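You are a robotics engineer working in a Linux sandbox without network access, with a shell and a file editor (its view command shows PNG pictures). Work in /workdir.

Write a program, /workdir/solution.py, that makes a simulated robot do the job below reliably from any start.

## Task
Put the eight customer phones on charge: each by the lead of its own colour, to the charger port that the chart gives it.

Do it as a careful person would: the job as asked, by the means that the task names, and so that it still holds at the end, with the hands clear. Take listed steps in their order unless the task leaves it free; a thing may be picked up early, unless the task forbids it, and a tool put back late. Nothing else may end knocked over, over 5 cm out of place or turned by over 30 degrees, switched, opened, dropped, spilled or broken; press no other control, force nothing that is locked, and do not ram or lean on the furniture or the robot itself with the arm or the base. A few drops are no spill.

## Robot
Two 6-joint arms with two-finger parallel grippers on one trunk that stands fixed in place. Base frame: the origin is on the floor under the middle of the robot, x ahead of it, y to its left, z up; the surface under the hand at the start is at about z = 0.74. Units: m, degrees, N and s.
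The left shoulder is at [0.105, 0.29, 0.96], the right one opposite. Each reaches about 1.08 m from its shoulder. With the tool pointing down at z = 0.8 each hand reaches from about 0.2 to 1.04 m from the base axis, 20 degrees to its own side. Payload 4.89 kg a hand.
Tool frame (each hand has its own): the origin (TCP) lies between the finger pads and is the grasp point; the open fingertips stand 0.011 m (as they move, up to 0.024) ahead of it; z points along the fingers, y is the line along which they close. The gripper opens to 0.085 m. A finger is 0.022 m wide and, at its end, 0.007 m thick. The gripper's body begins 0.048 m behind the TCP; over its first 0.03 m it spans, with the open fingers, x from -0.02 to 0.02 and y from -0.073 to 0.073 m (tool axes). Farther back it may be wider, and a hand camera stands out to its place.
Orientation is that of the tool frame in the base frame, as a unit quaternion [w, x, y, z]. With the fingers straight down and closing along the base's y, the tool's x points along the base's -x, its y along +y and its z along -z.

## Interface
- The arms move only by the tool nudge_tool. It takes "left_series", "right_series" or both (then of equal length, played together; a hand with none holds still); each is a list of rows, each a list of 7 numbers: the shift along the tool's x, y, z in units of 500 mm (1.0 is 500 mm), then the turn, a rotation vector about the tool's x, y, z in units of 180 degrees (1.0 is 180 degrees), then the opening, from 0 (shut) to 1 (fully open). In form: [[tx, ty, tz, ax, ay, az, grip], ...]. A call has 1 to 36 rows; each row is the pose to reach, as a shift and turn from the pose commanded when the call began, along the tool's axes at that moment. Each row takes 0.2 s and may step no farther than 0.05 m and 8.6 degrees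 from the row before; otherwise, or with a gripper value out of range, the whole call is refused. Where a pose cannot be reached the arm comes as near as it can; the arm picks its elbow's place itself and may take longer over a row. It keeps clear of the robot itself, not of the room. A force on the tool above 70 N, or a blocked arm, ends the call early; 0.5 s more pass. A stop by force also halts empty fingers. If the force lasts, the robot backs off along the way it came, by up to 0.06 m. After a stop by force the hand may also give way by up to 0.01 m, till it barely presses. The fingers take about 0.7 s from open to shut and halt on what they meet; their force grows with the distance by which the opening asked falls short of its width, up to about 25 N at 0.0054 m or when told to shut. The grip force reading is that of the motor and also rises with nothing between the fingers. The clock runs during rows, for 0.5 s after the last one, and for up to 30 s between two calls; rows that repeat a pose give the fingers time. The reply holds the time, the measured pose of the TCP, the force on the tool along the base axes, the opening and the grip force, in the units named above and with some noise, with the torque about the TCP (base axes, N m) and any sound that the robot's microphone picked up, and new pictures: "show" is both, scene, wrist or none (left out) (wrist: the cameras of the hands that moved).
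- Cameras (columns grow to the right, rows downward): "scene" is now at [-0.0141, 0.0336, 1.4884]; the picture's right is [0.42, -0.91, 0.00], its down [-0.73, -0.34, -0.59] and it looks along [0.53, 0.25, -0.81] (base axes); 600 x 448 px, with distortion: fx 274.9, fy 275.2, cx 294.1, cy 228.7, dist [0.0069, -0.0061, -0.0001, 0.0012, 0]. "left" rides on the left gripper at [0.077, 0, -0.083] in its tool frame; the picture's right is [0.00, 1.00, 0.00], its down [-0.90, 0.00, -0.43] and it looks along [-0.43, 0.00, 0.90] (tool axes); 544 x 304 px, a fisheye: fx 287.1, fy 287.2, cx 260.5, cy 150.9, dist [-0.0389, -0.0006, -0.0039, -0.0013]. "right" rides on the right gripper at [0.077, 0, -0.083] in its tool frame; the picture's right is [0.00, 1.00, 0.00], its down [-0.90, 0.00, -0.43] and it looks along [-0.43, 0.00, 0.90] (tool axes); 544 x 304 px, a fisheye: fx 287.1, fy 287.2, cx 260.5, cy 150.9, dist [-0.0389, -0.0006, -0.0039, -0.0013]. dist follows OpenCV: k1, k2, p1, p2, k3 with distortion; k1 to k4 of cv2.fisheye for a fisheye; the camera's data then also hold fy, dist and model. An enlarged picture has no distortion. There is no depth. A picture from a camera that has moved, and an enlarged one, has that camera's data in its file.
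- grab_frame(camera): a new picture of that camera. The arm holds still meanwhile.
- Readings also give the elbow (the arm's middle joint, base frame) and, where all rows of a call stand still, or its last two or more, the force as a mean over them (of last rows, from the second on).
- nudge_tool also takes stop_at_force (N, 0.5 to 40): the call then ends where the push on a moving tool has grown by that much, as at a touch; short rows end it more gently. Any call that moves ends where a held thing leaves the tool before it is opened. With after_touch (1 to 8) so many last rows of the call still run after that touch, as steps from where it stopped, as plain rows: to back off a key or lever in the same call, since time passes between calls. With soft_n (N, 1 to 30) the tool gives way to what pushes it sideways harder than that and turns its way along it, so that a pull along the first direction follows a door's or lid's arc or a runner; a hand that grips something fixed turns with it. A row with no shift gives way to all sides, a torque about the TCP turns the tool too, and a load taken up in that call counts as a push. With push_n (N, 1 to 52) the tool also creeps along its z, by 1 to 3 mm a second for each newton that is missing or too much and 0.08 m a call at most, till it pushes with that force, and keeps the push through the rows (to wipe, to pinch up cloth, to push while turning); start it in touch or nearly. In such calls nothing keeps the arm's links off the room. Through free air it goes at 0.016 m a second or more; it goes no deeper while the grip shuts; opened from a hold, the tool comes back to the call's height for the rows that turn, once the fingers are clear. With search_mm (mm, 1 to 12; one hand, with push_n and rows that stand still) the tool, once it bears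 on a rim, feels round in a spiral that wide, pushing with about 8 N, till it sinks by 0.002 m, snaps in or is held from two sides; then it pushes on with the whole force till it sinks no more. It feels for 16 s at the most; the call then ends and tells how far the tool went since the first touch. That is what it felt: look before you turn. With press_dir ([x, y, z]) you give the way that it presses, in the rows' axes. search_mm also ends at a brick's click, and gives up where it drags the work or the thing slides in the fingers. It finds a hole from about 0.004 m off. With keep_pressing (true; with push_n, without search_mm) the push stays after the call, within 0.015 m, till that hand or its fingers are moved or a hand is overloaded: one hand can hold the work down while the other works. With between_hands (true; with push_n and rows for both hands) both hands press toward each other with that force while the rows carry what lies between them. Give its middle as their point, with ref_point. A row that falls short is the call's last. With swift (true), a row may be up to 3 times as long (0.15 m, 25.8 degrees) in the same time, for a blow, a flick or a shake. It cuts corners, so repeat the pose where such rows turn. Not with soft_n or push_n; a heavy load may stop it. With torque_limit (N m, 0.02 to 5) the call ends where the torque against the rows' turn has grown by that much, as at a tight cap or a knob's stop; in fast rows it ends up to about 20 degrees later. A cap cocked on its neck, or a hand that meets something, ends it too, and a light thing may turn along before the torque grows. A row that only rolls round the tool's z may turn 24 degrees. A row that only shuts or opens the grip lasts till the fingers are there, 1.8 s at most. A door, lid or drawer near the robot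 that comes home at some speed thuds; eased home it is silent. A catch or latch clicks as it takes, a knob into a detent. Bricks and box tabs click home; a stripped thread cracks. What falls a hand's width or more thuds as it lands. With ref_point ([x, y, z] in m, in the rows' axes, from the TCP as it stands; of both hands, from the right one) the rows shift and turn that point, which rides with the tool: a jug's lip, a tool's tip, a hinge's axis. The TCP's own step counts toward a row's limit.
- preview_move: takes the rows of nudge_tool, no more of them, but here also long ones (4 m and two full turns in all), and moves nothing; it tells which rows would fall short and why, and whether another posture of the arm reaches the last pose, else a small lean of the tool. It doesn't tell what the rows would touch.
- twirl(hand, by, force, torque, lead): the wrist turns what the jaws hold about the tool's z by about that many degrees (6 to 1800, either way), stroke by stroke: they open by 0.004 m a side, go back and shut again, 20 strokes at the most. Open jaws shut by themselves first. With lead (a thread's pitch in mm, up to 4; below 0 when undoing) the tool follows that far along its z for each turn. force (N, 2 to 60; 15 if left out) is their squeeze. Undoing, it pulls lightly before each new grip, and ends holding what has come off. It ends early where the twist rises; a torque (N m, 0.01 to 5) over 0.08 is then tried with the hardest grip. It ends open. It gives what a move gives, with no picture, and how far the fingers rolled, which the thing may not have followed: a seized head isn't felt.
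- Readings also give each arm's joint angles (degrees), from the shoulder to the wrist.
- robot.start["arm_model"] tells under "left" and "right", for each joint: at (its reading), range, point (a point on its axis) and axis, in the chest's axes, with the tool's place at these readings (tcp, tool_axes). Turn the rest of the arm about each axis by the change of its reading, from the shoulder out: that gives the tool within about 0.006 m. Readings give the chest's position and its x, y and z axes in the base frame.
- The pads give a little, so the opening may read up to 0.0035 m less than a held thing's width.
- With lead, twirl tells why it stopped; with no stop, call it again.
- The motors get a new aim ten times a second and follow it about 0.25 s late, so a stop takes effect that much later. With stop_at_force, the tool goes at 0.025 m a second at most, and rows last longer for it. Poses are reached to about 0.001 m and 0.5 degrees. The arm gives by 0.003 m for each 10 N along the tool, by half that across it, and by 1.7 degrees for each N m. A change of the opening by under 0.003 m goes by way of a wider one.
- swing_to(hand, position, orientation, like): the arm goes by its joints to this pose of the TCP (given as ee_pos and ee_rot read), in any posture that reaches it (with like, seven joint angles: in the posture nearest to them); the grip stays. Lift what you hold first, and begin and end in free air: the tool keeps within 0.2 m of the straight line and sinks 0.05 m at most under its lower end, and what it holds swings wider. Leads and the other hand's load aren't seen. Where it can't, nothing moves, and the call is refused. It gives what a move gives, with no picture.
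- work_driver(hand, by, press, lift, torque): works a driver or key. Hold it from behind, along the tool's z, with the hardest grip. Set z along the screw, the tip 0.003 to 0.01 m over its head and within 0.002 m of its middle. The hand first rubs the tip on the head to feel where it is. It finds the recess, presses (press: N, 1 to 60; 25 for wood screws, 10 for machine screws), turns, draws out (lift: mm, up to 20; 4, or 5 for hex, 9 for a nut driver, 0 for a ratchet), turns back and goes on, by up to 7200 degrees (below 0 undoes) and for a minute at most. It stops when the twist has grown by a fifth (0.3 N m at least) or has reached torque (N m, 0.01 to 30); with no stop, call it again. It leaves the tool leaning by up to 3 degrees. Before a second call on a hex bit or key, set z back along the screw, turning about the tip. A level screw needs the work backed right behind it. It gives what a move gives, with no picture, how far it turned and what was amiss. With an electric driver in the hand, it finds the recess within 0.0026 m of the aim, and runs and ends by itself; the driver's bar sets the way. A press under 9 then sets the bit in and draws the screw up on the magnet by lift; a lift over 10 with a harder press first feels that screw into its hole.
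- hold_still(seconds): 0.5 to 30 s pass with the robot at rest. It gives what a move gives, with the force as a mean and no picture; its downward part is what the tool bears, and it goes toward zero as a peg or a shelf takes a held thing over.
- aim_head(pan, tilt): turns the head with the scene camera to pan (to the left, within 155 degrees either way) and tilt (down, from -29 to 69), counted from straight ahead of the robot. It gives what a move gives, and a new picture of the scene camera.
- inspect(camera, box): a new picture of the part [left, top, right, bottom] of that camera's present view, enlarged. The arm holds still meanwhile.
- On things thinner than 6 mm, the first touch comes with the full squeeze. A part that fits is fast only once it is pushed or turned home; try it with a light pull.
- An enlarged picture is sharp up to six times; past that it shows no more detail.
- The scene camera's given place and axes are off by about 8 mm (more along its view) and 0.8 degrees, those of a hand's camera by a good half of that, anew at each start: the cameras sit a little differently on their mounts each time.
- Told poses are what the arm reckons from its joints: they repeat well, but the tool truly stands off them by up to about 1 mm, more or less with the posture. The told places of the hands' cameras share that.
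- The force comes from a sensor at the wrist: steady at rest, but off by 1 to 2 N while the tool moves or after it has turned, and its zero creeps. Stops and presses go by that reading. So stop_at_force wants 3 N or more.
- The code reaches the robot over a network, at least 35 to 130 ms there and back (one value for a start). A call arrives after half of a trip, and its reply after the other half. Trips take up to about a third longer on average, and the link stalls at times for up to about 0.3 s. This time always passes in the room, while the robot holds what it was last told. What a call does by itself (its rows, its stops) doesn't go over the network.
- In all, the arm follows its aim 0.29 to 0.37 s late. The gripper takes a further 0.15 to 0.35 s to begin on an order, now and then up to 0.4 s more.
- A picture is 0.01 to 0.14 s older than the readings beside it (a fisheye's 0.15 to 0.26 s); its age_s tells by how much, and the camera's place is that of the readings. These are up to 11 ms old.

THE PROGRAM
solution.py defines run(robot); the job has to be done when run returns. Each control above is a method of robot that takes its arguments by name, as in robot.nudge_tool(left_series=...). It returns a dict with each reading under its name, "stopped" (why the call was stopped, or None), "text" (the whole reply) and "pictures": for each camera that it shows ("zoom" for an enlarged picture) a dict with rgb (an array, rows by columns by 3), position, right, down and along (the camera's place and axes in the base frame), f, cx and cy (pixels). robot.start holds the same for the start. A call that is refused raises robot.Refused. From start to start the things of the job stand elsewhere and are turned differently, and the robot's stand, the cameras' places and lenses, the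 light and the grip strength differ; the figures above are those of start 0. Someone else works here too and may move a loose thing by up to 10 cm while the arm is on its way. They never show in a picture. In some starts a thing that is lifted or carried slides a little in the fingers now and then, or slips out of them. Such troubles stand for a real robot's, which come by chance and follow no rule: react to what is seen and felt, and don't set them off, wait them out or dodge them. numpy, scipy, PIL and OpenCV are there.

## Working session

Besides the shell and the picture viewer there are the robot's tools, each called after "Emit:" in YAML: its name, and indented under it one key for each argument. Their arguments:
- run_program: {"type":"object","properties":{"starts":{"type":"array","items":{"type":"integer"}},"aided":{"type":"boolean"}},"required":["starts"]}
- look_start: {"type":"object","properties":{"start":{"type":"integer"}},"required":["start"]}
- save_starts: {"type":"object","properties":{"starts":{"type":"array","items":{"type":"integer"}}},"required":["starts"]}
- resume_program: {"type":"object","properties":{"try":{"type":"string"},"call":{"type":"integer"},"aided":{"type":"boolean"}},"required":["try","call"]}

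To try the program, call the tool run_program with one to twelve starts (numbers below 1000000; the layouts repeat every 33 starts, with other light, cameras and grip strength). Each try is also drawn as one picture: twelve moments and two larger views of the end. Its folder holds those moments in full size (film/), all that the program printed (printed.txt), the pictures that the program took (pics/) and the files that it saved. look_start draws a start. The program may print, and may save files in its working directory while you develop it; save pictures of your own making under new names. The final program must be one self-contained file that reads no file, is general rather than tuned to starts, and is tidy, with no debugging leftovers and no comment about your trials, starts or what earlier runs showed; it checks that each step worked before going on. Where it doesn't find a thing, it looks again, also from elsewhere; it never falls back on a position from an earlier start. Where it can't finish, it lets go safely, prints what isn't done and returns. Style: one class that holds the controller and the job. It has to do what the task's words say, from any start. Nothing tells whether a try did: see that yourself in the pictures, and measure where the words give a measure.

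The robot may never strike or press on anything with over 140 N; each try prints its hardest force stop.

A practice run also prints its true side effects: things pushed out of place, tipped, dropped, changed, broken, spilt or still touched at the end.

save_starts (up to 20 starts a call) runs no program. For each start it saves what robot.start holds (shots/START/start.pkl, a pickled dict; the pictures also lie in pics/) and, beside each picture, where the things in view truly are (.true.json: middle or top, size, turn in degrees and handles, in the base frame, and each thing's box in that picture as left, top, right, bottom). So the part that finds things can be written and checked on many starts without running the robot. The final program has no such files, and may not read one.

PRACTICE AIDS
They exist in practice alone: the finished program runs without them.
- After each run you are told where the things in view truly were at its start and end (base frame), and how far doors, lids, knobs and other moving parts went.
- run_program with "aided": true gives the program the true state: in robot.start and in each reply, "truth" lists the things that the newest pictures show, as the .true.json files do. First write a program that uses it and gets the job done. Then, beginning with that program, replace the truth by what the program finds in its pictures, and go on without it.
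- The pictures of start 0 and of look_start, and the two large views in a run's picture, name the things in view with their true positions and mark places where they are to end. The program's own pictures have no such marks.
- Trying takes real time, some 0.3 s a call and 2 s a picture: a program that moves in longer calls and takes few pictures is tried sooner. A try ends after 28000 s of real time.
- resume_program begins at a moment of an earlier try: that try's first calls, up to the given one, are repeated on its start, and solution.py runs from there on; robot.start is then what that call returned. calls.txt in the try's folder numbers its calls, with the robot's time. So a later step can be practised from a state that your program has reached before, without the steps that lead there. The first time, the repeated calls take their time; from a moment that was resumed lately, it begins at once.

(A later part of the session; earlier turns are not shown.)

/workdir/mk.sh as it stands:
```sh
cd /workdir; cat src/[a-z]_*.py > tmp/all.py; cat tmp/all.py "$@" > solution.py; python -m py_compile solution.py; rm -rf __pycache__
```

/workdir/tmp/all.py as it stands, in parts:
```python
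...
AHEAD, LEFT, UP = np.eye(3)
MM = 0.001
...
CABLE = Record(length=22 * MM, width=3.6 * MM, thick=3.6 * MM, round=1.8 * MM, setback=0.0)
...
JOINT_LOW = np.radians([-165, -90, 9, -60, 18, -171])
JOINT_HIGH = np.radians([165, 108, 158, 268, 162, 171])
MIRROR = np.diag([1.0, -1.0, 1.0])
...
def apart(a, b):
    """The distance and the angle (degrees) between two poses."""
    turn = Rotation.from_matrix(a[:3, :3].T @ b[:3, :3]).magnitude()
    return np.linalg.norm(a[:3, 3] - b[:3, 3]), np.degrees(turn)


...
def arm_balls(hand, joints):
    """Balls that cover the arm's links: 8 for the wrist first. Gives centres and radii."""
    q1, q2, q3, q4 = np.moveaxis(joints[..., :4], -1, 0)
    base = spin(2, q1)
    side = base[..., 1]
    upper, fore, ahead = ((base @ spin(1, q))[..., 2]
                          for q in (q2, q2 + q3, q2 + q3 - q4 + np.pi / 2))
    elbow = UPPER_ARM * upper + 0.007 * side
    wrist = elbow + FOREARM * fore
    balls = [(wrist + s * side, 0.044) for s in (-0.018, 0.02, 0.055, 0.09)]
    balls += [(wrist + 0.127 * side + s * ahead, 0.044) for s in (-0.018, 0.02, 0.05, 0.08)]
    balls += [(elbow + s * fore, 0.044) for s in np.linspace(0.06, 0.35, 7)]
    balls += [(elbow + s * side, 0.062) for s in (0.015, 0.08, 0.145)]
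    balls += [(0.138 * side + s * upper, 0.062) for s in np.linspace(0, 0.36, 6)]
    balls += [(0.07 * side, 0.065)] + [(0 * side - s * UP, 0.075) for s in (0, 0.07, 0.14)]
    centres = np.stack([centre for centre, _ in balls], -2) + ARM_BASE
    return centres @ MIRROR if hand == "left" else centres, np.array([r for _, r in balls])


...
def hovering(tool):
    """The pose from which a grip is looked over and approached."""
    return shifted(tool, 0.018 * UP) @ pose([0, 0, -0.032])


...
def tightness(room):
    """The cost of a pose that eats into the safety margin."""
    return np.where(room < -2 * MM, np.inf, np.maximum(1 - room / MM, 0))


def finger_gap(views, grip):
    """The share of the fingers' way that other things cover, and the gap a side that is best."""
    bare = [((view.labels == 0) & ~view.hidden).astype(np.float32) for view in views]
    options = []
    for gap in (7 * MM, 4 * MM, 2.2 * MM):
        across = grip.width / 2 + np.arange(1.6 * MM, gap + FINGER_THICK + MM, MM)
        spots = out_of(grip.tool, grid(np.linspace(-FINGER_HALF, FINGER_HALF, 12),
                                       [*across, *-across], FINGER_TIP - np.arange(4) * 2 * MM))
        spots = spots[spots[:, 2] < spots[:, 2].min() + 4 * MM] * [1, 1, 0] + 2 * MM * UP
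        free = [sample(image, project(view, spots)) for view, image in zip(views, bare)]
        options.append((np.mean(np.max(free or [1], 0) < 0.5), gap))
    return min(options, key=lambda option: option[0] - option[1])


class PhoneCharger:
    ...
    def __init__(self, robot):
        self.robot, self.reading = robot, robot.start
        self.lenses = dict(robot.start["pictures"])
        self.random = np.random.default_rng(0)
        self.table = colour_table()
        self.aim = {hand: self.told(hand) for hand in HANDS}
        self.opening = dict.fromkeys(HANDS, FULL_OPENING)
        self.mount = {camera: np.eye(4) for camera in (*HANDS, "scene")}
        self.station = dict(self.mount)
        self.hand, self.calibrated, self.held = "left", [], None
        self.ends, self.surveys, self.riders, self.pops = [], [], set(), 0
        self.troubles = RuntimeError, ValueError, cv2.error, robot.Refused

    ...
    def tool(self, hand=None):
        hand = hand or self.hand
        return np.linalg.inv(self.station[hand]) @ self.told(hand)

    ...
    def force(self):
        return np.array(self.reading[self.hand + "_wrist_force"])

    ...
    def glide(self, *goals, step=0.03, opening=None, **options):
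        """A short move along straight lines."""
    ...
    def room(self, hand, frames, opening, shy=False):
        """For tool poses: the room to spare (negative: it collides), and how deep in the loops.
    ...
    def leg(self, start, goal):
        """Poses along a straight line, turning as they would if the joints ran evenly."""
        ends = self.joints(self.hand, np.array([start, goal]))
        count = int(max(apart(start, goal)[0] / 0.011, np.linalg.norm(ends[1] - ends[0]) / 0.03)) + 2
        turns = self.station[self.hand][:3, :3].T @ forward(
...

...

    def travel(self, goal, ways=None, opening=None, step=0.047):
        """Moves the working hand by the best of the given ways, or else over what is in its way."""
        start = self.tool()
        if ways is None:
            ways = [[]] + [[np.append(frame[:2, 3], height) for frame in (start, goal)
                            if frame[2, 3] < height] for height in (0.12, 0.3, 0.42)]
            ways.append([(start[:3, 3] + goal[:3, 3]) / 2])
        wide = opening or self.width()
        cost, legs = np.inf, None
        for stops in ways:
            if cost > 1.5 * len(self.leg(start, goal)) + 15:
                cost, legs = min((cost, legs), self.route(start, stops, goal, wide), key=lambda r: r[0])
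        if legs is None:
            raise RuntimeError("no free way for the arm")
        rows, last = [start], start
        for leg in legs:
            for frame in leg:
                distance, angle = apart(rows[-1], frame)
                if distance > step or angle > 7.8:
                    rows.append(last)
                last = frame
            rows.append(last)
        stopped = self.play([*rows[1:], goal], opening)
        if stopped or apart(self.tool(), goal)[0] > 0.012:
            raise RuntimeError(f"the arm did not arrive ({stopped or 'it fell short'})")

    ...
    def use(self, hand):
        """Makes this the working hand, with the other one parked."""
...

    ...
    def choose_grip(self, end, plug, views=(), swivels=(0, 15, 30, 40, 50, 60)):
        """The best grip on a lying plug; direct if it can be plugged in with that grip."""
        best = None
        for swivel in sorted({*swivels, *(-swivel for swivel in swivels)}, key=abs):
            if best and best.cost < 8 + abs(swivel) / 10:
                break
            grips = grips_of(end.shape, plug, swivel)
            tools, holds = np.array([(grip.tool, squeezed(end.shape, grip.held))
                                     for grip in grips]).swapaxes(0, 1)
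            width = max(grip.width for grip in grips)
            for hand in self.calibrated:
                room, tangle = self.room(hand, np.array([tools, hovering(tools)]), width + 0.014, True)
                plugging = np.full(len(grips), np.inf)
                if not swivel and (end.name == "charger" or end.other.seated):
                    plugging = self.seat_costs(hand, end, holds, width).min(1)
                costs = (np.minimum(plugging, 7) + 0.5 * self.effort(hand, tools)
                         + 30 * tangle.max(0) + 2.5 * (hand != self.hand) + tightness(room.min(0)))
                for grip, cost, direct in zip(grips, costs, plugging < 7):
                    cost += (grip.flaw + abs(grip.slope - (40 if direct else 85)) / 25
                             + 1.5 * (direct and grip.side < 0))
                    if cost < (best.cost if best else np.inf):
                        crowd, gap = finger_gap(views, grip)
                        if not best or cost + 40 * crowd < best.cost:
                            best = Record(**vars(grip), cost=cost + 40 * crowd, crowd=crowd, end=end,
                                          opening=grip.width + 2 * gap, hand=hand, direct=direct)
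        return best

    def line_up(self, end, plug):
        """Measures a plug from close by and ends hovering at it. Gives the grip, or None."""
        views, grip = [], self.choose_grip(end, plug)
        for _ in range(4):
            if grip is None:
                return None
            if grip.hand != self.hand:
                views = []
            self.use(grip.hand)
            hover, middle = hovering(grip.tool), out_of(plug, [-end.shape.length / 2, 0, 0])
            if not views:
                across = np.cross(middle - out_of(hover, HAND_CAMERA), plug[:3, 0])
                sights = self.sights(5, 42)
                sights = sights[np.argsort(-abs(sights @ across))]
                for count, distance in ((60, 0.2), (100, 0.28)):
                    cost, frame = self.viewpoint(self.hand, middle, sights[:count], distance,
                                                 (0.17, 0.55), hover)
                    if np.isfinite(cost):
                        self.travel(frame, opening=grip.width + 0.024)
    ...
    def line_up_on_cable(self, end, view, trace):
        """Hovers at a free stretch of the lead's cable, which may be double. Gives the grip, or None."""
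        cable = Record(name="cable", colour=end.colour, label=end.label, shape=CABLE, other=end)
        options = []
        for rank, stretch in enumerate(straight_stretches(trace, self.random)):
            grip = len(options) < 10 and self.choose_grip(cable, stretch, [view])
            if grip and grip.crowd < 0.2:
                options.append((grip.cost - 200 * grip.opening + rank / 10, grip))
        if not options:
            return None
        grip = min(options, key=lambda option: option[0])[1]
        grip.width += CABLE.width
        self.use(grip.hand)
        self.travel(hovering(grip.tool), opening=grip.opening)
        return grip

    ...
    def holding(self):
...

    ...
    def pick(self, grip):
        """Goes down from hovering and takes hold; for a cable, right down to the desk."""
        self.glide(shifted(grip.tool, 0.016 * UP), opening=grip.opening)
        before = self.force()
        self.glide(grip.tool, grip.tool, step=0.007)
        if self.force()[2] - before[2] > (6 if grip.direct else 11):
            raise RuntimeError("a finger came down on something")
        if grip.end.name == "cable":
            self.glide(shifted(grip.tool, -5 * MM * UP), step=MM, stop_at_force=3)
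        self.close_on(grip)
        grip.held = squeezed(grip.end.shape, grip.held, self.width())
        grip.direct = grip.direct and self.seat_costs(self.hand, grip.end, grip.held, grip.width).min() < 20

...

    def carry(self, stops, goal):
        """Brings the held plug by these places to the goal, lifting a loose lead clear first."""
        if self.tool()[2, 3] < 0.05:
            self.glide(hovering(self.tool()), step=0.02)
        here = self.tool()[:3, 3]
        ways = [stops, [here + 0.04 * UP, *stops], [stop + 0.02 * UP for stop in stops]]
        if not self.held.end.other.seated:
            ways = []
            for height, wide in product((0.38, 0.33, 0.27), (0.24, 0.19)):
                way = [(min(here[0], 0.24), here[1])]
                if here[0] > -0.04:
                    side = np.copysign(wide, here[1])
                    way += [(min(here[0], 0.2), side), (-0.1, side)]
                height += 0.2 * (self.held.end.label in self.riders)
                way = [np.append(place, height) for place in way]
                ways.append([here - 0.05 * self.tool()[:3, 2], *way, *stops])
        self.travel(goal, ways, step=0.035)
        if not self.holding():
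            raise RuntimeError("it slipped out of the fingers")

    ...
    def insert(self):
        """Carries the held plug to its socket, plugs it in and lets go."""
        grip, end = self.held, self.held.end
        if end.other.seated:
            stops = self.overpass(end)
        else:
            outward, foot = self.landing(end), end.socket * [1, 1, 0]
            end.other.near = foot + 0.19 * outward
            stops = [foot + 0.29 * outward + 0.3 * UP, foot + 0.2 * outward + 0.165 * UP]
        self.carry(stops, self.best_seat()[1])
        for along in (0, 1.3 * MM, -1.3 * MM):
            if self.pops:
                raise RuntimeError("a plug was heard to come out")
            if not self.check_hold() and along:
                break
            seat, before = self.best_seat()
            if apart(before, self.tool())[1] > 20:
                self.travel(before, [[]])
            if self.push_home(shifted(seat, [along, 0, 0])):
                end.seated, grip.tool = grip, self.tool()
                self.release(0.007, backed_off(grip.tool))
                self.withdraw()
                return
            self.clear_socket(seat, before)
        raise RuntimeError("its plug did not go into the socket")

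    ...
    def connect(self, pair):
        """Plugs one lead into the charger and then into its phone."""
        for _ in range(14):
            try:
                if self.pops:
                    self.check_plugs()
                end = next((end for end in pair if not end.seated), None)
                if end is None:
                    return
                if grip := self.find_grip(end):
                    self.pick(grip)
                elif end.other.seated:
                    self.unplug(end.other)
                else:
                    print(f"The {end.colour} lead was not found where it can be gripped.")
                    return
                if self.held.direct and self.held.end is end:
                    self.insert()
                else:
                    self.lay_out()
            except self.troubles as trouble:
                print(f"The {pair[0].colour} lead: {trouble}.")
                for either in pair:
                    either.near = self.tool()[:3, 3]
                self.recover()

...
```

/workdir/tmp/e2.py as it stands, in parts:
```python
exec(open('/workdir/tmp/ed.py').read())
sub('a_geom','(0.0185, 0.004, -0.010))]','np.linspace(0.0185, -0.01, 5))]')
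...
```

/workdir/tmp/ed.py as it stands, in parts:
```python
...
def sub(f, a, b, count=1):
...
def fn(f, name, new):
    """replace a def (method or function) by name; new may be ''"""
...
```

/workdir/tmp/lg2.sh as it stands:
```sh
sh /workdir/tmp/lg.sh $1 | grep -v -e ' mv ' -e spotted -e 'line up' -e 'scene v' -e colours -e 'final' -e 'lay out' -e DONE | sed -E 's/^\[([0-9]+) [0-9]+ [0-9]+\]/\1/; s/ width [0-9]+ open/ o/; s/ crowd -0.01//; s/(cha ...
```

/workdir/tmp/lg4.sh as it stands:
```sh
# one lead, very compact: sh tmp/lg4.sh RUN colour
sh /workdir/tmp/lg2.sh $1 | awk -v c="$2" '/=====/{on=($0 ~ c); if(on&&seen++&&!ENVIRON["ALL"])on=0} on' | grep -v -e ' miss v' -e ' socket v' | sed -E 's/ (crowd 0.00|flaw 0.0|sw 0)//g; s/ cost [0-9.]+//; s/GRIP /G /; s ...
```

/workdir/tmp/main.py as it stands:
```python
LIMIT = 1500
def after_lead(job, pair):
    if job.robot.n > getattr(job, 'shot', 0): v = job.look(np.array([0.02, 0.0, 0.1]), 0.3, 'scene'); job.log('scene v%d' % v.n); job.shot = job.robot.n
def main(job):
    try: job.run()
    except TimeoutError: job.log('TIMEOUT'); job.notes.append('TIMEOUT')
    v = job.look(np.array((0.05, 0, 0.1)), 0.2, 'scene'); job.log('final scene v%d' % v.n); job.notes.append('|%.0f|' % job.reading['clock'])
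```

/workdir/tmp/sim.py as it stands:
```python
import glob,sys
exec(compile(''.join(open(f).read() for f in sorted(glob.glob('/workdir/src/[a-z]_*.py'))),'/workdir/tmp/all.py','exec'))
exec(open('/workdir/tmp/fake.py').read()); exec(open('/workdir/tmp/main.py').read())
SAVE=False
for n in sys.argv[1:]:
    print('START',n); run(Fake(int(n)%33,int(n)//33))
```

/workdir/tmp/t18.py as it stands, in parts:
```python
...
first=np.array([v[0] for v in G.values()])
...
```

```bash
cd /workdir && python - <<'E'
exec(open('/workdir/tmp/ed.py').read())
sub('a_geom','[165, 108, 158, 268, 162, 171]','[165, 108, 156, 268, 162, 171]')
sub('a_geom','(0 * side - s * UP, 0.075)','(0 * side - s * UP, 0.11)')
sub('e_main','''    def travel(self, goal, ways=None, opening=None, step=0.047):
        """Moves the working hand by the best of the given ways, or else over what is in its way."""''',
'''    def travel(self, goal, ways=None, opening=None, step=0.047, ranked=False):
        """Moves the working hand by the best of the given ways, or else over what is in its way.

        Of ranked ways it takes the first that is free.
        """''')
sub('e_main','''            if cost > 1.5 * len(self.leg(start, goal)) + 15:''','''            if legs is None or not ranked and cost > 1.5 * len(self.leg(start, goal)) + 15:''')
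fn('e_main','carry','''    def carry(self, stops, goal):
        """Brings the held plug by these places to the goal, lifting a loose lead clear first."""
        if self.tool()[2, 3] < 0.05:
            self.glide(hovering(self.tool()), step=0.02)
        here, loose = self.tool()[:3, 3], not self.held.end.other.seated
        ways = [stops, [here + 0.04 * UP, *stops], [stop + 0.02 * UP for stop in stops]]
        if loose:
            ways, extra = [], 0.16 * (self.held.end.label in self.riders)
            for height, wide in product((0.42 + extra, 0.35 + extra, 0.27), (0.24, 0.19)):
                way = [(min(here[0], 0.24), here[1])]
                if here[0] > -0.04:
                    side = np.copysign(wide, here[1])
                    way += [(min(here[0], 0.2), side), (-0.1, side)]
                way = [np.append(place, height) for place in (*way, stops[0][:2])]
                ways.append([here - 0.05 * self.tool()[:3, 2], *way, *stops])
        self.travel(goal, ways, step=0.035, ranked=loose)
        if not self.holding():
            raise RuntimeError("it slipped out of the fingers")
''')
sub('e_main','foot + 0.29 * outward + 0.3 * UP','foot + 0.28 * outward + 0.3 * UP')
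sub('e_main','''                         + 30 * tangle.max(0) + 2.5 * (hand != self.hand) + tightness(room.min(0)))
''','''                         + 30 * tangle.max(0) + 2.5 * (hand != self.hand) + tightness(room.min(0))
                         + sum(4 * nearness(tools, failed) for failed in self.failed))
''')
sub('d_grip','''def finger_gap(''','''def nearness(frames, frame):
    """1 for the same pose, fading over some 15 degrees or 3 cm."""
    return np.exp(-((frames - frame) ** 2 @ [8, 8, 8, 1000]).sum(-1))


def finger_gap(''')
sub('e_main','''            self.use(grip.hand)
            hover, middle =''','''            self.use(grip.hand)
            self.attempt = grip.tool
            hover, middle =''')
sub('e_main','''        grip.width += CABLE.width
        self.use(grip.hand)
''','''        grip.width += CABLE.width
        self.use(grip.hand)
        self.attempt = grip.tool
''')
sub('e_main','''                print(f"The {pair[0].colour} lead: {trouble}.")
''','''                print(f"The {pair[0].colour} lead: {trouble}.")
                self.failed.append(self.attempt)
''')
sub('e_main','''        self.troubles =''','''        self.attempt, self.failed = np.eye(4), []
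        self.troubles =''')
sub('e_main','''        if self.force()[2] - before[2] > (6 if grip.direct else 11):
            raise RuntimeError("a finger came down on something")''','''        if (self.force()[2] - before[2] > (6 if grip.direct else 11)
                or apart(self.tool(), grip.tool)[0] > 4 * MM):
            raise RuntimeError("the fingers did not get down beside it")''')
E
python tmp/t18.py 015 | cut -c1-260 | awk 'length>150'
```

```text
(no output)
```

```bash
cd /workdir && for a in "148 red" "156 green" "138 purple" "138 pink" "164 yellow"; do set -- $a; echo "## $a"; sh tmp/lg4.sh 015_start$1 $2 | sed -n '/hv.*T/,$p' | cut -c1-90 | sed 's/; sv.*//' | tr '\n' ' '; echo; done
```

```text
## 148 red
56 hv21 .96 ; T3(.4)  68 m24 (-165 73 4.8 | -173 5 47) .93 ; G d0 s85 x1 k47 74 RELEASE (-177 23 18 | 121 -0 -0)  82 m27 (-129 42 4.6 | 170 -0 14) .95 ; G d0 s85 x1 flaw 1.0 k14 88 RELEASE (-188 -18 10 | -167 -0 -0)  96 m30 (-109 30 5.1 | 179 -1 15) .95 ; G d0 s85 x1 flaw 1.0 k11 102 RELEASE (-177 -46 7.4 | -147 0 -0)  110 m33 (-103 16 4.7 | -175 -1 14) .97 ; G d0 s85 x1 flaw .9 k14 116 RELEASE (-154 -61 9.5 | -161 0 -0)  124 m36 (-97 -3.5 4.7 | -169 -0 16) .95 ; G d0 s85 x1 flaw 1.4 k16 130 RELEASE (-204 130 10 | 172 -0 -0)  138 m39 (-192 134 4.3 | 141 0 11) .95 ; G d1 s42 x1 flaw .2 k11 144 hv40 .92 ; T2(.2) 
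## 156 green
213 hv57 .91 ; T3(1.1)  225 m60 (-138 54 5.6 | -156 1 57) .96 ; G d0 s85 x1 flaw 1.9 k50 231 RELEASE (-139 -88 17 | 169 -0 0)  239 m63 (-56 -32 6.2 | -114 0 61) .88 ; G d0 s118 x1 flaw 6.0 k61 sw -30 245 RELEASE (-148 -72 19 | 155 0 20)  253 m66 (-67 -32 5.0 | -130 -0 55) .94 ; G d0 s113 x-1 flaw 2.2 k50 259 RELEASE (-156 -72 14 | 169 -0 17)  267 m69 (-73 -40 5.7 | -133 0 56) .88 ; G d0 s102 x-1 flaw 1.8 k50 273 RELEASE (-130 182 14 | 70 0 17)  281 m72 (-108 140 6.6 | -8 -4 34) .81 283 m73 (-108 140 6.6 | -8 -4 34) .82 ; G d0 s96 x-1 k36 289 RELEASE (-158 -75 17 | 177 -0 -0)  297 m76 (-89 -115 4.5 | -68 18 51) .87 ; G d1 s35 x1 k50 303 hv77 .90 ; T2(.4) 
## 138 purple
352 hv86 .93 ; T3(1.9)  364 m89 (-68 -176 4.6 | -139 -0 43) .95 ; G d0 s85 x1 flaw .9 k43 370 RELEASE (-96 -260 16 | 159 -0 -0)  378 m92 (-57 -178 4.1 | -151 -0 20) .95 ; G d0 s85 x1 flaw 3.0 k20 384 RELEASE (-187 -206 8.7 | -156 0 -0)  392 m95 (-66 -128 4.5 | 178 0 17) .92 ; G d0 s90 x1 flaw 1.9 k17 398 RELEASE (-213 -129 9.4 | -174 -0 -0)  406 m98 (-86 -90 7.2 | 149 -6 28) .91 ; G d0 s96 x1 flaw .9 k36 412 RELEASE (-182 -126 16 | 108 0 0)  420 m101 (-107 -121 3.7 | 175 0 -0) .94 ; G d1 s72 x1 flaw .2 k-0 426 hv102 .92 ; T2(-1.4) 
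## 138 pink
443 hv106 .97 ; T3(1.8)  455 m109 (-98 -133 7.2 | -174 5 108) .80 ; G d0 s85 x1 k101 461 RELEASE (-191 -125 15 | -175 -0 127)  469 m112 (-57 -130 6.0 | -179 6 118) .93 ; G d0 s85 x1 flaw 1.0 k130 475 RELEASE (-207 -90 17 | -174 -0 -180)  483 m115 (-68 -129 4.8 | -178 5 111) .84 ; G d0 s85 x1 flaw 2.5 k111 489 RELEASE (-194 -116 18 | -179 -0 134)  497 m118 (-89 -114 6.3 | 167 0 112) .92 ; G d1 s79 x1 flaw 3.0 k112 503 hv119 .91 503 TROUBLE it has shifted in the fingers 505 RELEASE (-203 -113 16 | -163 0 134)  514 m122 (-140 -103 3.2 | 129 1 -4) .96 ; G d1 s42 x1 flaw .7 k-4 520 hv123 .97 ; T2(.0) 526 CHECK pops 0 547 seen 1.00 1.00 1.00 1.00 1.00 1.00 1.00 1.00 1.00 1.00 1.00 .81 1.00 .84 1.00 1.00 v14 549 END seated 16 pics 143 real 1420 lay:grph lay:grph lay:orph lay:puph lay:puph lay:puph 
## 164 yellow
194 hv54 .88 ; T3(.1)  206 m57 (-171 28 4.7 | 130 -3 7) .97 ; G d1 s35 x1 flaw 1.1 k7 212 hv58 .87 ; T2(.1) 
```

```bash
cd /workdir && (python tmp/sim.py 8 > tmp/o.txt & python tmp/sim.py 25 > tmp/o1.txt; wait); tail -n1 tmp/o.txt tmp/o1.txt | cut -c1-300; sh mk.sh tmp/main.py; rm -rf tmp/src_v7; cp -r src tmp/src_v7; df -h . | tail -1
```

```text
==> tmp/o.txt <==
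[428 701 52] END seated 16 pics 119 real 52 lay:reph lay:grph lay:orph lay:piph |701|

==> tmp/o1.txt <==
[432 723 58] END seated 16 pics 119 real 58 lay:grph lay:orph lay:puph T:it_has_shifted_in lay:piph |723|
/dev/vda        252G  8.9G   73G  11% /
```

Emit:
run_program:
  starts: [172,192,179,196,193,223,169,166,175,176,177,183]

```text
start 172: the program ran to its end; ended at 813 s after 433 calls; force stops 0; side effects: none; picture: runs/017_start172/film.png
truly, at the start (base frame, m): red lead middle [0.931, 0.501, 0.742]; red charger plug middle [0.867, 0.426, 0.744], turned -35.0 degrees; red phone plug middle [0.899, 0.404, 0.744], turned 63.0 degrees; blue lead middle [0.78, 0.582, 0.742]; blue charger plug middle [0.789, 0.482, 0.744], turned 16.0 degrees; blue phone plug middle [0.826, 0.492, 0.744], turned 104.0 degrees; yellow lead middle [0.579, 0.526, 0.742]; yellow charger plug middle [0.545, 0.431, 0.744], turned -9.0 degrees; yellow phone plug middle [0.582, 0.424, 0.745], turned -51.0 degrees; green lead middle [0.447, 0.461, 0.742]; green charger plug middle [0.463, 0.362, 0.744], turned 20.0 degrees; green phone plug middle [0.498, 0.375, 0.744], turned 113.0 degrees; white lead middle [0.556, 0.071, 0.742]; white charger plug middle [0.54, 0.171, 0.744], turned -1.0 degrees; white phone plug middle [0.578, 0.17, 0.744], turned 80.0 degrees; orange lead middle [0.654, -0.028, 0.742]
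truly, at the end (base frame, m): red lead middle [0.698, 0.433, 0.867]; red charger plug middle [0.628, 0.379, 0.814], turned -88.0 degrees; red phone plug middle [0.738, 0.423, 0.893], turned 92.0 degrees; blue lead middle [0.691, 0.429, 0.881]; blue charger plug middle [0.628, 0.409, 0.814], turned -90.0 degrees; blue phone plug middle [0.738, 0.389, 0.897], turned -91.0 degrees; yellow lead middle [0.694, 0.363, 0.855]; yellow charger plug middle [0.629, 0.319, 0.814], turned -90.0 degrees; yellow phone plug middle [0.738, 0.355, 0.873], turned 131.0 degrees; green lead middle [0.674, 0.323, 0.885]; green charger plug middle [0.628, 0.349, 0.814], turned -91.0 degrees; green phone plug middle [0.738, 0.321, 0.893], turned -87.0 degrees; white lead middle [0.675, 0.25, 0.864]; white charger plug middle [0.628, 0.229, 0.814], turned 90.0 degrees; white phone plug middle [0.738, 0.287, 0.897], turned -92.0 degrees; orange lead middle [0.658, 0.282, 0.88]
All eight phones are on charge.
END seated 16 pics 118 real 1572 lay:reph lay:blph lay:blph lay:piph |813|

start 192: the program ran to its end; ended at 930 s after 490 calls; force stops 0; side effects: none; picture: runs/017_start192/film.png
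truly, at the start (base frame, m): red lead middle [0.82, 0.531, 0.743]; red charger plug middle [0.814, 0.43, 0.744], turned 6.0 degrees; red phone plug middle [0.846, 0.436, 0.744], turned 36.0 degrees; blue lead middle [0.781, 0.536, 0.743]; blue charger plug middle [0.735, 0.447, 0.744], turned -19.0 degrees; blue phone plug middle [0.764, 0.439, 0.744], turned -109.0 degrees; yellow lead middle [0.671, 0.541, 0.742]; yellow charger plug middle [0.631, 0.448, 0.744], turned -13.0 degrees; yellow phone plug middle [0.668, 0.439, 0.745], turned -55.0 degrees; green lead middle [0.482, 0.56, 0.742]; green charger plug middle [0.458, 0.462, 0.744], turned -3.0 degrees; green phone plug middle [0.496, 0.461, 0.744], turned 90.0 degrees; white lead middle [0.437, 0.054, 0.742]; white charger plug middle [0.399, 0.148, 0.744], turned 11.0 degrees; white phone plug middle [0.436, 0.155, 0.744], turned 93.0 degrees; orange lead middle [0.572, -0.05, 0.742]
truly, at the end (base frame, m): red lead middle [0.655, 0.379, 0.88]; red charger plug middle [0.578, 0.33, 0.814], turned -90.0 degrees; red phone plug middle [0.688, 0.373, 0.893], turned 92.0 degrees; blue lead middle [0.619, 0.366, 0.893]; blue charger plug middle [0.578, 0.359, 0.814], turned 91.0 degrees; blue phone plug middle [0.688, 0.339, 0.897], turned -91.0 degrees; yellow lead middle [0.627, 0.318, 0.87]; yellow charger plug middle [0.579, 0.268, 0.814], turned -90.0 degrees; yellow phone plug middle [0.688, 0.305, 0.873], turned 31.0 degrees; green lead middle [0.63, 0.316, 0.895]; green charger plug middle [0.578, 0.299, 0.814], turned -89.0 degrees; green phone plug middle [0.688, 0.27, 0.893], turned 90.0 degrees; white lead middle [0.627, 0.203, 0.857]; white charger plug middle [0.578, 0.178, 0.814],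 turned 90.0 degrees; white phone plug middle [0.688, 0.237, 0.897], turned -92.0 degrees; orange lead middle [0.612, 0.23, 0.867]
All eight phones are on charge.
END seated 16 pics 126 real 1732 lay:blph lay:grph lay:grph lay:grph lay:grph lay:puph |930|

start 179: the program ran to its end; ended at 730 s after 400 calls; force stops 0; side effects: none; picture: runs/017_start179/film.png
truly, at the start (base frame, m): red lead middle [0.804, 0.453, 0.742]; red charger plug middle [0.752, 0.367, 0.744], turned -20.0 degrees; red phone plug middle [0.787, 0.354, 0.744], turned 71.0 degrees; blue lead middle [0.626, 0.468, 0.742]; blue charger plug middle [0.636, 0.367, 0.744], turned 16.0 degrees; blue phone plug middle [0.672, 0.378, 0.744], turned 104.0 degrees; yellow lead middle [0.513, 0.484, 0.742]; yellow charger plug middle [0.556, 0.392, 0.744], turned 36.0 degrees; yellow phone plug middle [0.587, 0.414, 0.745], turned -6.0 degrees; green lead middle [0.396, 0.513, 0.742]; green charger plug middle [0.44, 0.422, 0.744], turned 37.0 degrees; green phone plug middle [0.47, 0.445, 0.744], turned 130.0 degrees; white lead middle [0.397, -0.006, 0.742]; white charger plug middle [0.41, 0.094, 0.744], turned -18.0 degrees; white phone plug middle [0.446, 0.082, 0.744], turned 63.0 degrees; orange lead middle [0.584, -0.121, 0.742]
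truly, at the end (base frame, m): red lead middle [0.602, 0.336, 0.868]; red charger plug middle [0.528, 0.28, 0.814], turned -90.0 degrees; red phone plug middle [0.639, 0.323, 0.893], turned 91.0 degrees; blue lead middle [0.623, 0.282, 0.88]; blue charger plug middle [0.528, 0.309, 0.813], turned -90.0 degrees; blue phone plug middle [0.639, 0.29, 0.898], turned -90.0 degrees; yellow lead middle [0.612, 0.244, 0.867]; yellow charger plug middle [0.528, 0.219, 0.814], turned -90.0 degrees; yellow phone plug middle [0.638, 0.256, 0.874], turned -60.0 degrees; green lead middle [0.602, 0.27, 0.887]; green charger plug middle [0.528, 0.249, 0.813], turned -89.0 degrees; green phone plug middle [0.638, 0.222, 0.893], turned 92.0 degrees; white lead middle [0.577, 0.149, 0.87]; white charger plug middle [0.528, 0.129, 0.813], turned 91.0 degrees; white phone plug middle [0.638, 0.187, 0.897], turned -91.0 degrees; orange lead middle [0.569, 0.16, 0.864]
All eight phones are on charge.
END seated 16 pics 100 real 1457 lay:blph |730|

start 196: the program ran to its end; ended at 1041 s after 517 calls; force stops 0; side effects: none; picture: runs/017_start196/film.png
truly, at the start (base frame, m): red lead middle [0.758, 0.432, 0.745]; red phone plug middle [0.825, 0.36, 0.744], turned 92.0 degrees; blue lead middle [0.75, 0.545, 0.742]; blue charger plug middle [0.701, 0.457, 0.744], turned -18.0 degrees; blue phone plug middle [0.737, 0.445, 0.744], turned 55.0 degrees; yellow lead middle [0.501, 0.531, 0.742]; yellow charger plug middle [0.498, 0.43, 0.744], turned 10.0 degrees; yellow phone plug middle [0.536, 0.435, 0.745], turned -167.0 degrees; green lead middle [0.493, 0.44, 0.746]; green charger plug middle [0.423, 0.367, 0.744], turned -27.0 degrees;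 green phone plug middle [0.457, 0.351, 0.744], turned 99.0 degrees; white lead middle [0.499, 0.013, 0.742]; white charger plug middle [0.445, 0.099, 0.744], turned 21.0 degrees; white phone plug middle [0.48, 0.112, 0.744], turned 103.0 degrees; orange lead middle [0.605, -0.041, 0.742]; orange charger plug middle [0.592, 0.059, 0.744], turned -3.0 degrees
truly, at the end (base frame, m): red lead middle [0.655, 0.379, 0.881]; red charger plug middle [0.579, 0.33, 0.814], turned -89.0 degrees; red phone plug middle [0.688, 0.373, 0.893], turned 93.0 degrees; blue lead middle [0.609, 0.339, 0.885]; blue charger plug middle [0.578, 0.359, 0.814], turned -88.0 degrees; blue phone plug middle [0.688, 0.339, 0.897], turned 92.0 degrees; yellow lead middle [0.666, 0.313, 0.849]; yellow charger plug middle [0.579, 0.269, 0.814], turned -90.0 degrees; yellow phone plug middle [0.688, 0.305, 0.873], turned -106.0 degrees; green lead middle [0.605, 0.304, 0.881]; green charger plug middle [0.578, 0.299, 0.814], turned -90.0 degrees; green phone plug middle [0.689, 0.271, 0.893], turned 93.0 degrees; white lead middle [0.632, 0.195, 0.87]; white charger plug middle [0.579, 0.178, 0.814], turned 89.0 degrees; white phone plug middle [0.685, 0.239, 0.898], turned -89.0 degrees; orange lead middle [0.648, 0.241, 0.903]
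The purple lead: it slipped out of the fingers.
All eight phones are on charge.
END seated 16 pics 126 real 1985 MISS:yech MISS:whph MISS:whph T:it_slipped_out_of lay:puph lay:puph lay:puph lay:puph |1040|

start 193: the program ran to its end; ended at 1235 s after 673 calls; force stops 0; side effects: none; picture: runs/017_start193/film.png
truly, at the start (base frame, m): red lead middle [0.877, 0.494, 0.742]; red charger plug middle [0.868, 0.394, 0.744], turned 6.0 degrees; red phone plug middle [0.906, 0.398, 0.744], turned 98.0 degrees; blue lead middle [0.839, 0.388, 0.745]; blue phone plug middle [0.864, 0.291, 0.744], turned -28.0 degrees; yellow lead middle [0.749, 0.492, 0.742]; yellow charger plug middle [0.732, 0.392, 0.744], turned 1.0 degrees; yellow phone plug middle [0.77, 0.392, 0.745], turned -41.0 degrees; green lead middle [0.544, 0.461, 0.742]; green charger plug middle [0.496, 0.372, 0.744], turned -18.0 degrees; green phone plug middle [0.532, 0.361, 0.744], turned 76.0 degrees; white lead middle [0.519, 0.011, 0.742]; white charger plug middle [0.454, 0.088, 0.744], turned 30.0 degrees; white phone plug middle [0.487, 0.106, 0.744], turned 112.0 degrees; orange lead middle [0.696, -0.125, 0.742]; orange charger plug middle [0.664, -0.029, 0.744], turned 8.0 degrees
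truly, at the end (base frame, m): red lead middle [0.686, 0.325, 0.857]; red charger plug middle [0.629, 0.281, 0.814], turned -90.0 degrees; red phone plug middle [0.738, 0.323, 0.893], turned 93.0 degrees; blue lead middle [0.685, 0.315, 0.871]; blue charger plug middle [0.628, 0.309, 0.814], turned -91.0 degrees; blue phone plug middle [0.738, 0.289, 0.897], turned -94.0 degrees; yellow lead middle [0.715, 0.248, 0.87]; yellow charger plug middle [0.629, 0.22, 0.814], turned -90.0 degrees; yellow phone plug middle [0.738, 0.257, 0.873], turned -18.0 degrees; green lead middle [0.661, 0.243, 0.894]; green charger plug middle [0.628, 0.249, 0.813], turned -89.0 degrees; green phone plug middle [0.737, 0.221, 0.894], turned 91.0 degrees; white lead middle [0.674, 0.146, 0.868]; white charger plug middle [0.628, 0.128, 0.814], turned 88.0 degrees; white phone plug middle [0.737, 0.187, 0.897], turned -95.0 degrees; orange lead middle [0.668, 0.212, 0.897]
The red lead: the arm did not arrive (stopped in row 21 (left hand): the held thing left the tool; the commanded pose is now the measured one).
The green lead: the arm did not arrive (stopped in row 2 (left hand): the held thing left the tool; the commanded pose is now the measured one).
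The green lead: it slipped out of the fingers.
The orange lead: the arm did not arrive (stopped in row 9 (left hand): the held thing left the tool; the commanded pose is now the measured one).
All eight phones are on charge.
END seated 16 pics 170 real 2273 lay:reph T:the_arm_did_not lay:grph T:the_arm_did_not lay:grph MISS:grph T:it_slipped_out_of UNPLUG:grch lay:orph lay:orph T:the_arm_did_not UNPLUG:orch lay:orph lay:orph lay:orph |1235|

start 223: the program ran to its end; ended at 804 s after 430 calls; force stops 1, the hardest at 70 N; side effects: none; picture: runs/017_start223/film.png
truly, at the start (base frame, m): red lead middle [0.793, 0.502, 0.743]; red charger plug middle [0.725, 0.421, 0.745], turned -30.0 degrees; red phone plug middle [0.788, 0.4, 0.744], turned 9.0 degrees; blue lead middle [0.736, 0.439, 0.742]; blue charger plug middle [0.717, 0.337, 0.744], turned 1.0 degrees; blue phone plug middle [0.758, 0.343, 0.744], turned 131.0 degrees; yellow lead middle [0.407, 0.436, 0.744]; yellow charger plug middle [0.455, 0.348, 0.744], turned 37.0 degrees; yellow phone plug middle [0.485, 0.368, 0.745], turned -141.0 degrees; green lead middle [0.379, 0.446, 0.744]; green charger plug middle [0.339, 0.353, 0.745], turned -8.0 degrees; green phone plug middle [0.378, 0.344, 0.745], turned -102.0 degrees; white lead middle [0.334, 0.005, 0.742]; white charger plug middle [0.357, 0.103, 0.744], turned -24.0 degrees; white phone plug middle [0.392, 0.087, 0.744], turned 57.0 degrees; orange lead middle [0.676, -0.047, 0.76]
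truly, at the end (base frame, m): red lead middle [0.599, 0.332, 0.861]; red charger plug middle [0.528, 0.279, 0.814], turned -90.0 degrees; red phone plug middle [0.638, 0.323, 0.893], turned 83.0 degrees; blue lead middle [0.568, 0.293, 0.879]; blue charger plug middle [0.528, 0.309, 0.813], turned -90.0 degrees; blue phone plug middle [0.638, 0.289, 0.897], turned -87.0 degrees; yellow lead middle [0.593, 0.271, 0.881]; yellow charger plug middle [0.528, 0.219, 0.814], turned -88.0 degrees; yellow phone plug middle [0.638, 0.255, 0.873], turned -174.0 degrees; green lead middle [0.571, 0.208, 0.861]; green charger plug middle [0.528, 0.249, 0.813], turned -90.0 degrees; green phone plug middle [0.638, 0.221, 0.893], turned 92.0 degrees; white lead middle [0.578, 0.15, 0.874]; white charger plug middle [0.528, 0.129, 0.814], turned 90.0 degrees; white phone plug middle [0.638, 0.187, 0.897], turned -91.0 degrees; orange lead middle [0.585, 0.141, 0.865]
The green lead: the fingers did not close on it.
All eight phones are on charge.
END seated 16 pics 114 real 1628 lay:blph lay:blph RIDER:grch CABLE:grch lay:grca T:the_fingers_did_not |804|

start 169: the program ran to its end; ended at 1058 s after 544 calls; force stops 0; side effects: none; picture: runs/017_start169/film.png
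truly, at the start (base frame, m): red lead middle [0.714, 0.609, 0.742]; red charger plug middle [0.72, 0.508, 0.744], turned 15.0 degrees; red phone plug middle [0.757, 0.518, 0.744], turned 111.0 degrees; blue lead middle [0.681, 0.52, 0.742]; blue charger plug middle [0.712, 0.428, 0.744], turned 19.0 degrees; blue phone plug middle [0.747, 0.441, 0.744], turned 149.0 degrees; yellow lead middle [0.575, 0.641, 0.742]; yellow charger plug middle [0.541, 0.563, 0.744], turned -29.0 degrees; yellow phone plug middle [0.573, 0.543, 0.745], turned -48.0 degrees; green lead middle [0.454, 0.626, 0.742]; green charger plug middle [0.424, 0.53, 0.744], turned -7.0 degrees; green phone plug middle [0.461, 0.526, 0.744], turned 86.0 degrees; white lead middle [0.441, -0.025, 0.742]; white charger plug middle [0.46, 0.074, 0.744], turned -22.0 degrees; white phone plug middle [0.495, 0.06, 0.744], turned 25.0 degrees; orange lead middle [0.504, 0.119, 0.742]
truly, at the end (base frame, m): red lead middle [0.6, 0.418, 0.851]; red charger plug middle [0.528, 0.379, 0.814], turned -91.0 degrees; red phone plug middle [0.638, 0.423, 0.893], turned 91.0 degrees; blue lead middle [0.586, 0.389, 0.866]; blue charger plug middle [0.528, 0.409, 0.813], turned 90.0 degrees; blue phone plug middle [0.638, 0.389, 0.897], turned -88.0 degrees; yellow lead middle [0.561, 0.363, 0.853]; yellow charger plug middle [0.528, 0.32, 0.814], turned 90.0 degrees; yellow phone plug middle [0.638, 0.355, 0.873], turned -41.0 degrees; green lead middle [0.588, 0.365, 0.883]; green charger plug middle [0.528, 0.349, 0.814], turned -90.0 degrees; green phone plug middle [0.638, 0.321, 0.893], turned -87.0 degrees; white lead middle [0.576, 0.255, 0.859]; white charger plug middle [0.528, 0.229, 0.814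], turned 89.0 degrees; white phone plug middle [0.638, 0.287, 0.897], turned -92.0 degrees; orange lead middle [0.571, 0.27, 0.854]
The yellow lead: its plug did not go into the socket.
The pink lead: its plug did not go into the socket.
All eight phones are on charge.
END seated 16 pics 139 real 2056 MISS:rech MISS:yech T:its_plug_did_not lay:piph CABLE:pich lay:pica MISS:piph MISS:piph T:its_plug_did_not lay:piph |1058|

start 166: the program ran to its end; ended at 878 s after 464 calls; force stops 0; side effects: none; picture: runs/017_start166/film.png
truly, at the start (base frame, m): red lead middle [0.861, 0.413, 0.742]; blue lead middle [0.814, 0.543, 0.742]; blue charger plug middle [0.775, 0.45, 0.744], turned -12.0 degrees; blue phone plug middle [0.812, 0.442, 0.744], turned 141.0 degrees; yellow lead middle [0.66, 0.552, 0.742]; yellow charger plug middle [0.683, 0.453, 0.744], turned 24.0 degrees; yellow phone plug middle [0.718, 0.467, 0.745], turned -18.0 degrees; green lead middle [0.531, 0.452, 0.742]; green charger plug middle [0.554, 0.353, 0.744], turned 24.0 degrees; green phone plug middle [0.588, 0.369, 0.744], turned 117.0 degrees; white lead middle [0.522, 0.094, 0.742]; white charger plug middle [0.557, 0.188, 0.744], turned -31.0 degrees; white phone plug middle [0.589, 0.168, 0.744], turned 50.0 degrees; orange lead middle [0.658, -0.074, 0.742]; orange charger plug middle [0.64, 0.025, 0.744], turned -1.0 degrees; orange phone plug middle [0.678, 0.026, 0.745], turned -19.0 degrees
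truly, at the end (base frame, m): red lead middle [0.75, 0.376, 0.878]; red charger plug middle [0.678, 0.329, 0.814], turned -90.0 degrees; red phone plug middle [0.788, 0.373, 0.893], turned 92.0 degrees; blue lead middle [0.71, 0.344, 0.869]; blue charger plug middle [0.678, 0.359, 0.814], turned -90.0 degrees; blue phone plug middle [0.788, 0.339, 0.897], turned 92.0 degrees; yellow lead middle [0.707, 0.309, 0.865]; yellow charger plug middle [0.678, 0.269, 0.813], turned -89.0 degrees; yellow phone plug middle [0.788, 0.305, 0.873], turned 30.0 degrees; green lead middle [0.725, 0.282, 0.873]; green charger plug middle [0.678, 0.299, 0.813], turned -92.0 degrees; green phone plug middle [0.79, 0.271, 0.893], turned -91.0 degrees; white lead middle [0.756, 0.162, 0.88]; white charger plug middle [0.678, 0.178, 0.814], turned 91.0 degrees; white phone plug middle [0.788, 0.236, 0.897], turned -90.0 degrees; orange lead middle [0.749, 0.192, 0.872]
All eight phones are on charge.
END seated 16 pics 120 real 1773 lay:reph lay:blph lay:blph lay:blph MISS:puph |878|

start 175: the program ran to its end; ended at 846 s after 436 calls; force stops 0; side effects: none; picture: runs/017_start175/film.png
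truly, at the start (base frame, m): red lead middle [0.795, 0.527, 0.742]; red charger plug middle [0.779, 0.427, 0.744], turned 2.0 degrees; red phone plug middle [0.817, 0.429, 0.744], turned 94.0 degrees; blue lead middle [0.652, 0.572, 0.742]; blue charger plug middle [0.632, 0.473, 0.744], turned -1.0 degrees; blue phone plug middle [0.67, 0.473, 0.744], turned 87.0 degrees; yellow lead middle [0.502, 0.581, 0.742]; yellow charger plug middle [0.511, 0.48, 0.744], turned 16.0 degrees; yellow phone plug middle [0.547, 0.489, 0.745], turned -26.0 degrees; green lead middle [0.431, 0.45, 0.742]; green charger plug middle [0.36, 0.379, 0.744], turned -34.0 degrees; green phone plug middle [0.391, 0.358, 0.744], turned 59.0 degrees; white lead middle [0.469, 0.039, 0.742]; white charger plug middle [0.425, 0.13, 0.744], turned 15.0 degrees; white phone plug middle [0.462, 0.139, 0.744], turned 96.0 degrees; orange lead middle [0.588, 0.001, 0.742]
truly, at the end (base frame, m): red lead middle [0.602, 0.433, 0.874]; red charger plug middle [0.529, 0.38, 0.814], turned -90.0 degrees; red phone plug middle [0.638, 0.423, 0.893], turned 93.0 degrees; blue lead middle [0.568, 0.425, 0.875]; blue charger plug middle [0.528, 0.409, 0.814], turned -91.0 degrees; blue phone plug middle [0.638, 0.389, 0.897], turned 91.0 degrees; yellow lead middle [0.592, 0.374, 0.856]; yellow charger plug middle [0.529, 0.319, 0.814], turned -90.0 degrees; yellow phone plug middle [0.638, 0.355, 0.873], turned 42.0 degrees; green lead middle [0.558, 0.328, 0.886]; green charger plug middle [0.528, 0.349, 0.814], turned -90.0 degrees; green phone plug middle [0.639, 0.321, 0.893], turned 91.0 degrees; white lead middle [0.574, 0.248, 0.867]; white charger plug middle [0.528, 0.229, 0.814],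 turned 90.0 degrees; white phone plug middle [0.638, 0.287, 0.897], turned -92.0 degrees; orange lead middle [0.578, 0.238, 0.861]
The pink lead: the arm did not arrive (stopped in row 8 (left hand): the held thing left the tool; the commanded pose is now the measured one).
All eight phones are on charge.
END seated 16 pics 113 real 1613 MISS:blch lay:blph T:the_arm_did_not |845|

start 176: the program ran to its end; ended at 832 s after 442 calls; force stops 0; side effects: none; picture: runs/017_start176/film.png
truly, at the start (base frame, m): red lead middle [0.817, 0.384, 0.742]; blue lead middle [0.733, 0.521, 0.742]; blue charger plug middle [0.699, 0.426, 0.744], turned -9.0 degrees; blue phone plug middle [0.736, 0.42, 0.744], turned 79.0 degrees; yellow lead middle [0.638, 0.482, 0.742]; yellow charger plug middle [0.604, 0.387, 0.744], turned -9.0 degrees; yellow phone plug middle [0.641, 0.38, 0.745], turned -51.0 degrees; green lead middle [0.545, 0.542, 0.742]; green charger plug middle [0.541, 0.446, 0.744], turned 19.0 degrees; green phone plug middle [0.577, 0.459, 0.744], turned 169.0 degrees; white lead middle [0.466, -0.066, 0.742]; white charger plug middle [0.512, 0.023, 0.744], turned -38.0 degrees; white phone plug middle [0.542, -0.001, 0.744], turned 43.0 degrees; orange lead middle [0.657, -0.086, 0.742]; orange charger plug middle [0.633, 0.012, 0.744], turned 3.0 degrees; orange phone plug middle [0.671, 0.015, 0.745], turned -15.0 degrees
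truly, at the end (base frame, m): red lead middle [0.65, 0.314, 0.859]; red charger plug middle [0.578, 0.279, 0.814], turned -91.0 degrees; red phone plug middle [0.688, 0.323, 0.893], turned 92.0 degrees; blue lead middle [0.614, 0.292, 0.864]; blue charger plug middle [0.578, 0.309, 0.813], turned -90.0 degrees; blue phone plug middle [0.688, 0.289, 0.897], turned 93.0 degrees; yellow lead middle [0.608, 0.264, 0.862]; yellow charger plug middle [0.578, 0.219, 0.814], turned -90.0 degrees; yellow phone plug middle [0.688, 0.255, 0.873], turned 48.0 degrees; green lead middle [0.615, 0.221, 0.854]; green charger plug middle [0.578, 0.249, 0.813], turned -89.0 degrees; green phone plug middle [0.688, 0.221, 0.893], turned 88.0 degrees; white lead middle [0.626, 0.146, 0.868]; white charger plug middle [0.579, 0.129, 0.814], turned 90.0 degrees; white phone plug middle [0.688, 0.187, 0.897], turned -93.0 degrees; orange lead middle [0.61, 0.177, 0.874]
The red lead: it slipped out of the fingers.
Trouble: no free way for the arm.
Trouble: no free way for the arm.
Trouble: no free way for the arm.
All eight phones are on charge.
END seated 16 pics 115 real 1582 T:it_slipped_out_of lay:blph T:no_free_way_for T:no_free_way_for T:no_free_way_for |832|

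start 177: the program ran to its end; ended at 703 s after 375 calls; force stops 0; side effects: none; picture: runs/017_start177/film.png
truly, at the start (base frame, m): red lead middle [0.862, 0.569, 0.742]; red phone plug middle [0.878, 0.47, 0.744], turned 90.0 degrees; blue lead middle [0.782, 0.666, 0.742]; blue charger plug middle [0.73, 0.579, 0.744], turned -20.0 degrees; blue phone plug middle [0.766, 0.566, 0.744], turned 68.0 degrees; yellow lead middle [0.67, 0.68, 0.742]; yellow charger plug middle [0.639, 0.585, 0.744], turned -10.0 degrees; yellow phone plug middle [0.677, 0.577, 0.745], turned -94.0 degrees; green lead middle [0.485, 0.546, 0.742]; green charger plug middle [0.521, 0.451, 0.744], turned 32.0 degrees; green phone plug middle [0.553, 0.471, 0.744], turned 125.0 degrees; white lead middle [0.535, 0.109, 0.742]; white charger plug middle [0.517, 0.208, 0.744], turned -1.0 degrees; white phone plug middle [0.555, 0.207, 0.744], turned 81.0 degrees; orange lead middle [0.672, 0.076, 0.742]; orange charger plug middle [0.664, 0.176, 0.744], turned -7.0 degrees
truly, at the end (base frame, m): red lead middle [0.722, 0.469, 0.884]; red charger plug middle [0.628, 0.429, 0.814], turned -90.0 degrees; red phone plug middle [0.738, 0.473, 0.893], turned 92.0 degrees; blue lead middle [0.671, 0.478, 0.873]; blue charger plug middle [0.628, 0.459, 0.813], turned -90.0 degrees; blue phone plug middle [0.738, 0.439, 0.897], turned 89.0 degrees; yellow lead middle [0.672, 0.417, 0.866]; yellow charger plug middle [0.629, 0.37, 0.814], turned -90.0 degrees; yellow phone plug middle [0.738, 0.405, 0.873], turned 102.0 degrees; green lead middle [0.678, 0.409, 0.887]; green charger plug middle [0.628, 0.399, 0.813], turned -90.0 degrees; green phone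 plug middle [0.739, 0.371, 0.893], turned -88.0 degrees; white lead middle [0.675, 0.302, 0.863]; white charger plug middle [0.628, 0.279, 0.814], turned 90.0 degrees; white phone plug middle [0.738, 0.337, 0.897], turned -93.0 degrees; orange lead middle [0.703, 0.332, 0.886]
All eight phones are on charge.
END seated 16 pics 95 real 1425 MISS:blch |702|

start 183: the program ran to its end; ended at 1109 s after 604 calls; force stops 0; side effects: none; picture: runs/017_start183/film.png
truly, at the start (base frame, m): red lead middle [0.776, 0.45, 0.742]; red phone plug middle [0.782, 0.349, 0.744], turned 84.0 degrees; blue lead middle [0.701, 0.504, 0.742]; blue charger plug middle [0.702, 0.403, 0.744], turned 11.0 degrees; blue phone plug middle [0.739, 0.411, 0.744], turned 99.0 degrees; yellow lead middle [0.627, 0.552, 0.742]; yellow charger plug middle [0.567, 0.47, 0.744], turned -26.0 degrees; yellow phone plug middle [0.601, 0.453, 0.745], turned -68.0 degrees; green lead middle [0.489, 0.552, 0.742]; green charger plug middle [0.462, 0.454, 0.744], turned -5.0 degrees; green phone plug middle [0.5, 0.451, 0.744], turned 89.0 degrees; white lead middle [0.371, 0.021, 0.742]; white charger plug middle [0.408, 0.115, 0.744], turned -32.0 degrees; white phone plug middle [0.44, 0.094, 0.744], turned 49.0 degrees; orange lead middle [0.593, -0.082, 0.742]; orange charger plug middle [0.554, 0.011, 0.744], turned 12.0 degrees
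truly, at the end (base frame, m): red lead middle [0.624, 0.364, 0.871]; red charger plug middle [0.528, 0.33, 0.814], turned -90.0 degrees; red phone plug middle [0.638, 0.373, 0.893], turned 93.0 degrees; blue lead middle [0.63, 0.35, 0.879]; blue charger plug middle [0.528, 0.359, 0.813], turned -90.0 degrees; blue phone plug middle [0.639, 0.337, 0.897], turned -86.0 degrees; yellow lead middle [0.572, 0.287, 0.864]; yellow charger plug middle [0.528, 0.269, 0.814], turned -90.0 degrees; yellow phone plug middle [0.638, 0.305, 0.873], turned 86.0 degrees; green lead middle [0.59, 0.317, 0.889]; green charger plug middle [0.528, 0.299, 0.814], turned -89.0 degrees; green phone plug middle [0.638, 0.271, 0.893], turned 90.0 degrees; white lead middle [0.606, 0.213, 0.87]; white charger plug middle [0.528, 0.179, 0.814], turned 91.0 degrees; white phone plug middle [0.639, 0.237, 0.897], turned -91.0 degrees; orange lead middle [0.627, 0.215, 0.882]
The blue lead: it slipped out of the fingers.
The orange lead was not found where it can be gripped.
All eight phones are on charge.
END seated 16 pics 167 real 1982 T:it_slipped_out_of lay:blph lay:orph lay:orph lay:orph lay:orph lay:orph lay:orph lay:orph lay:orph |1109|
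```

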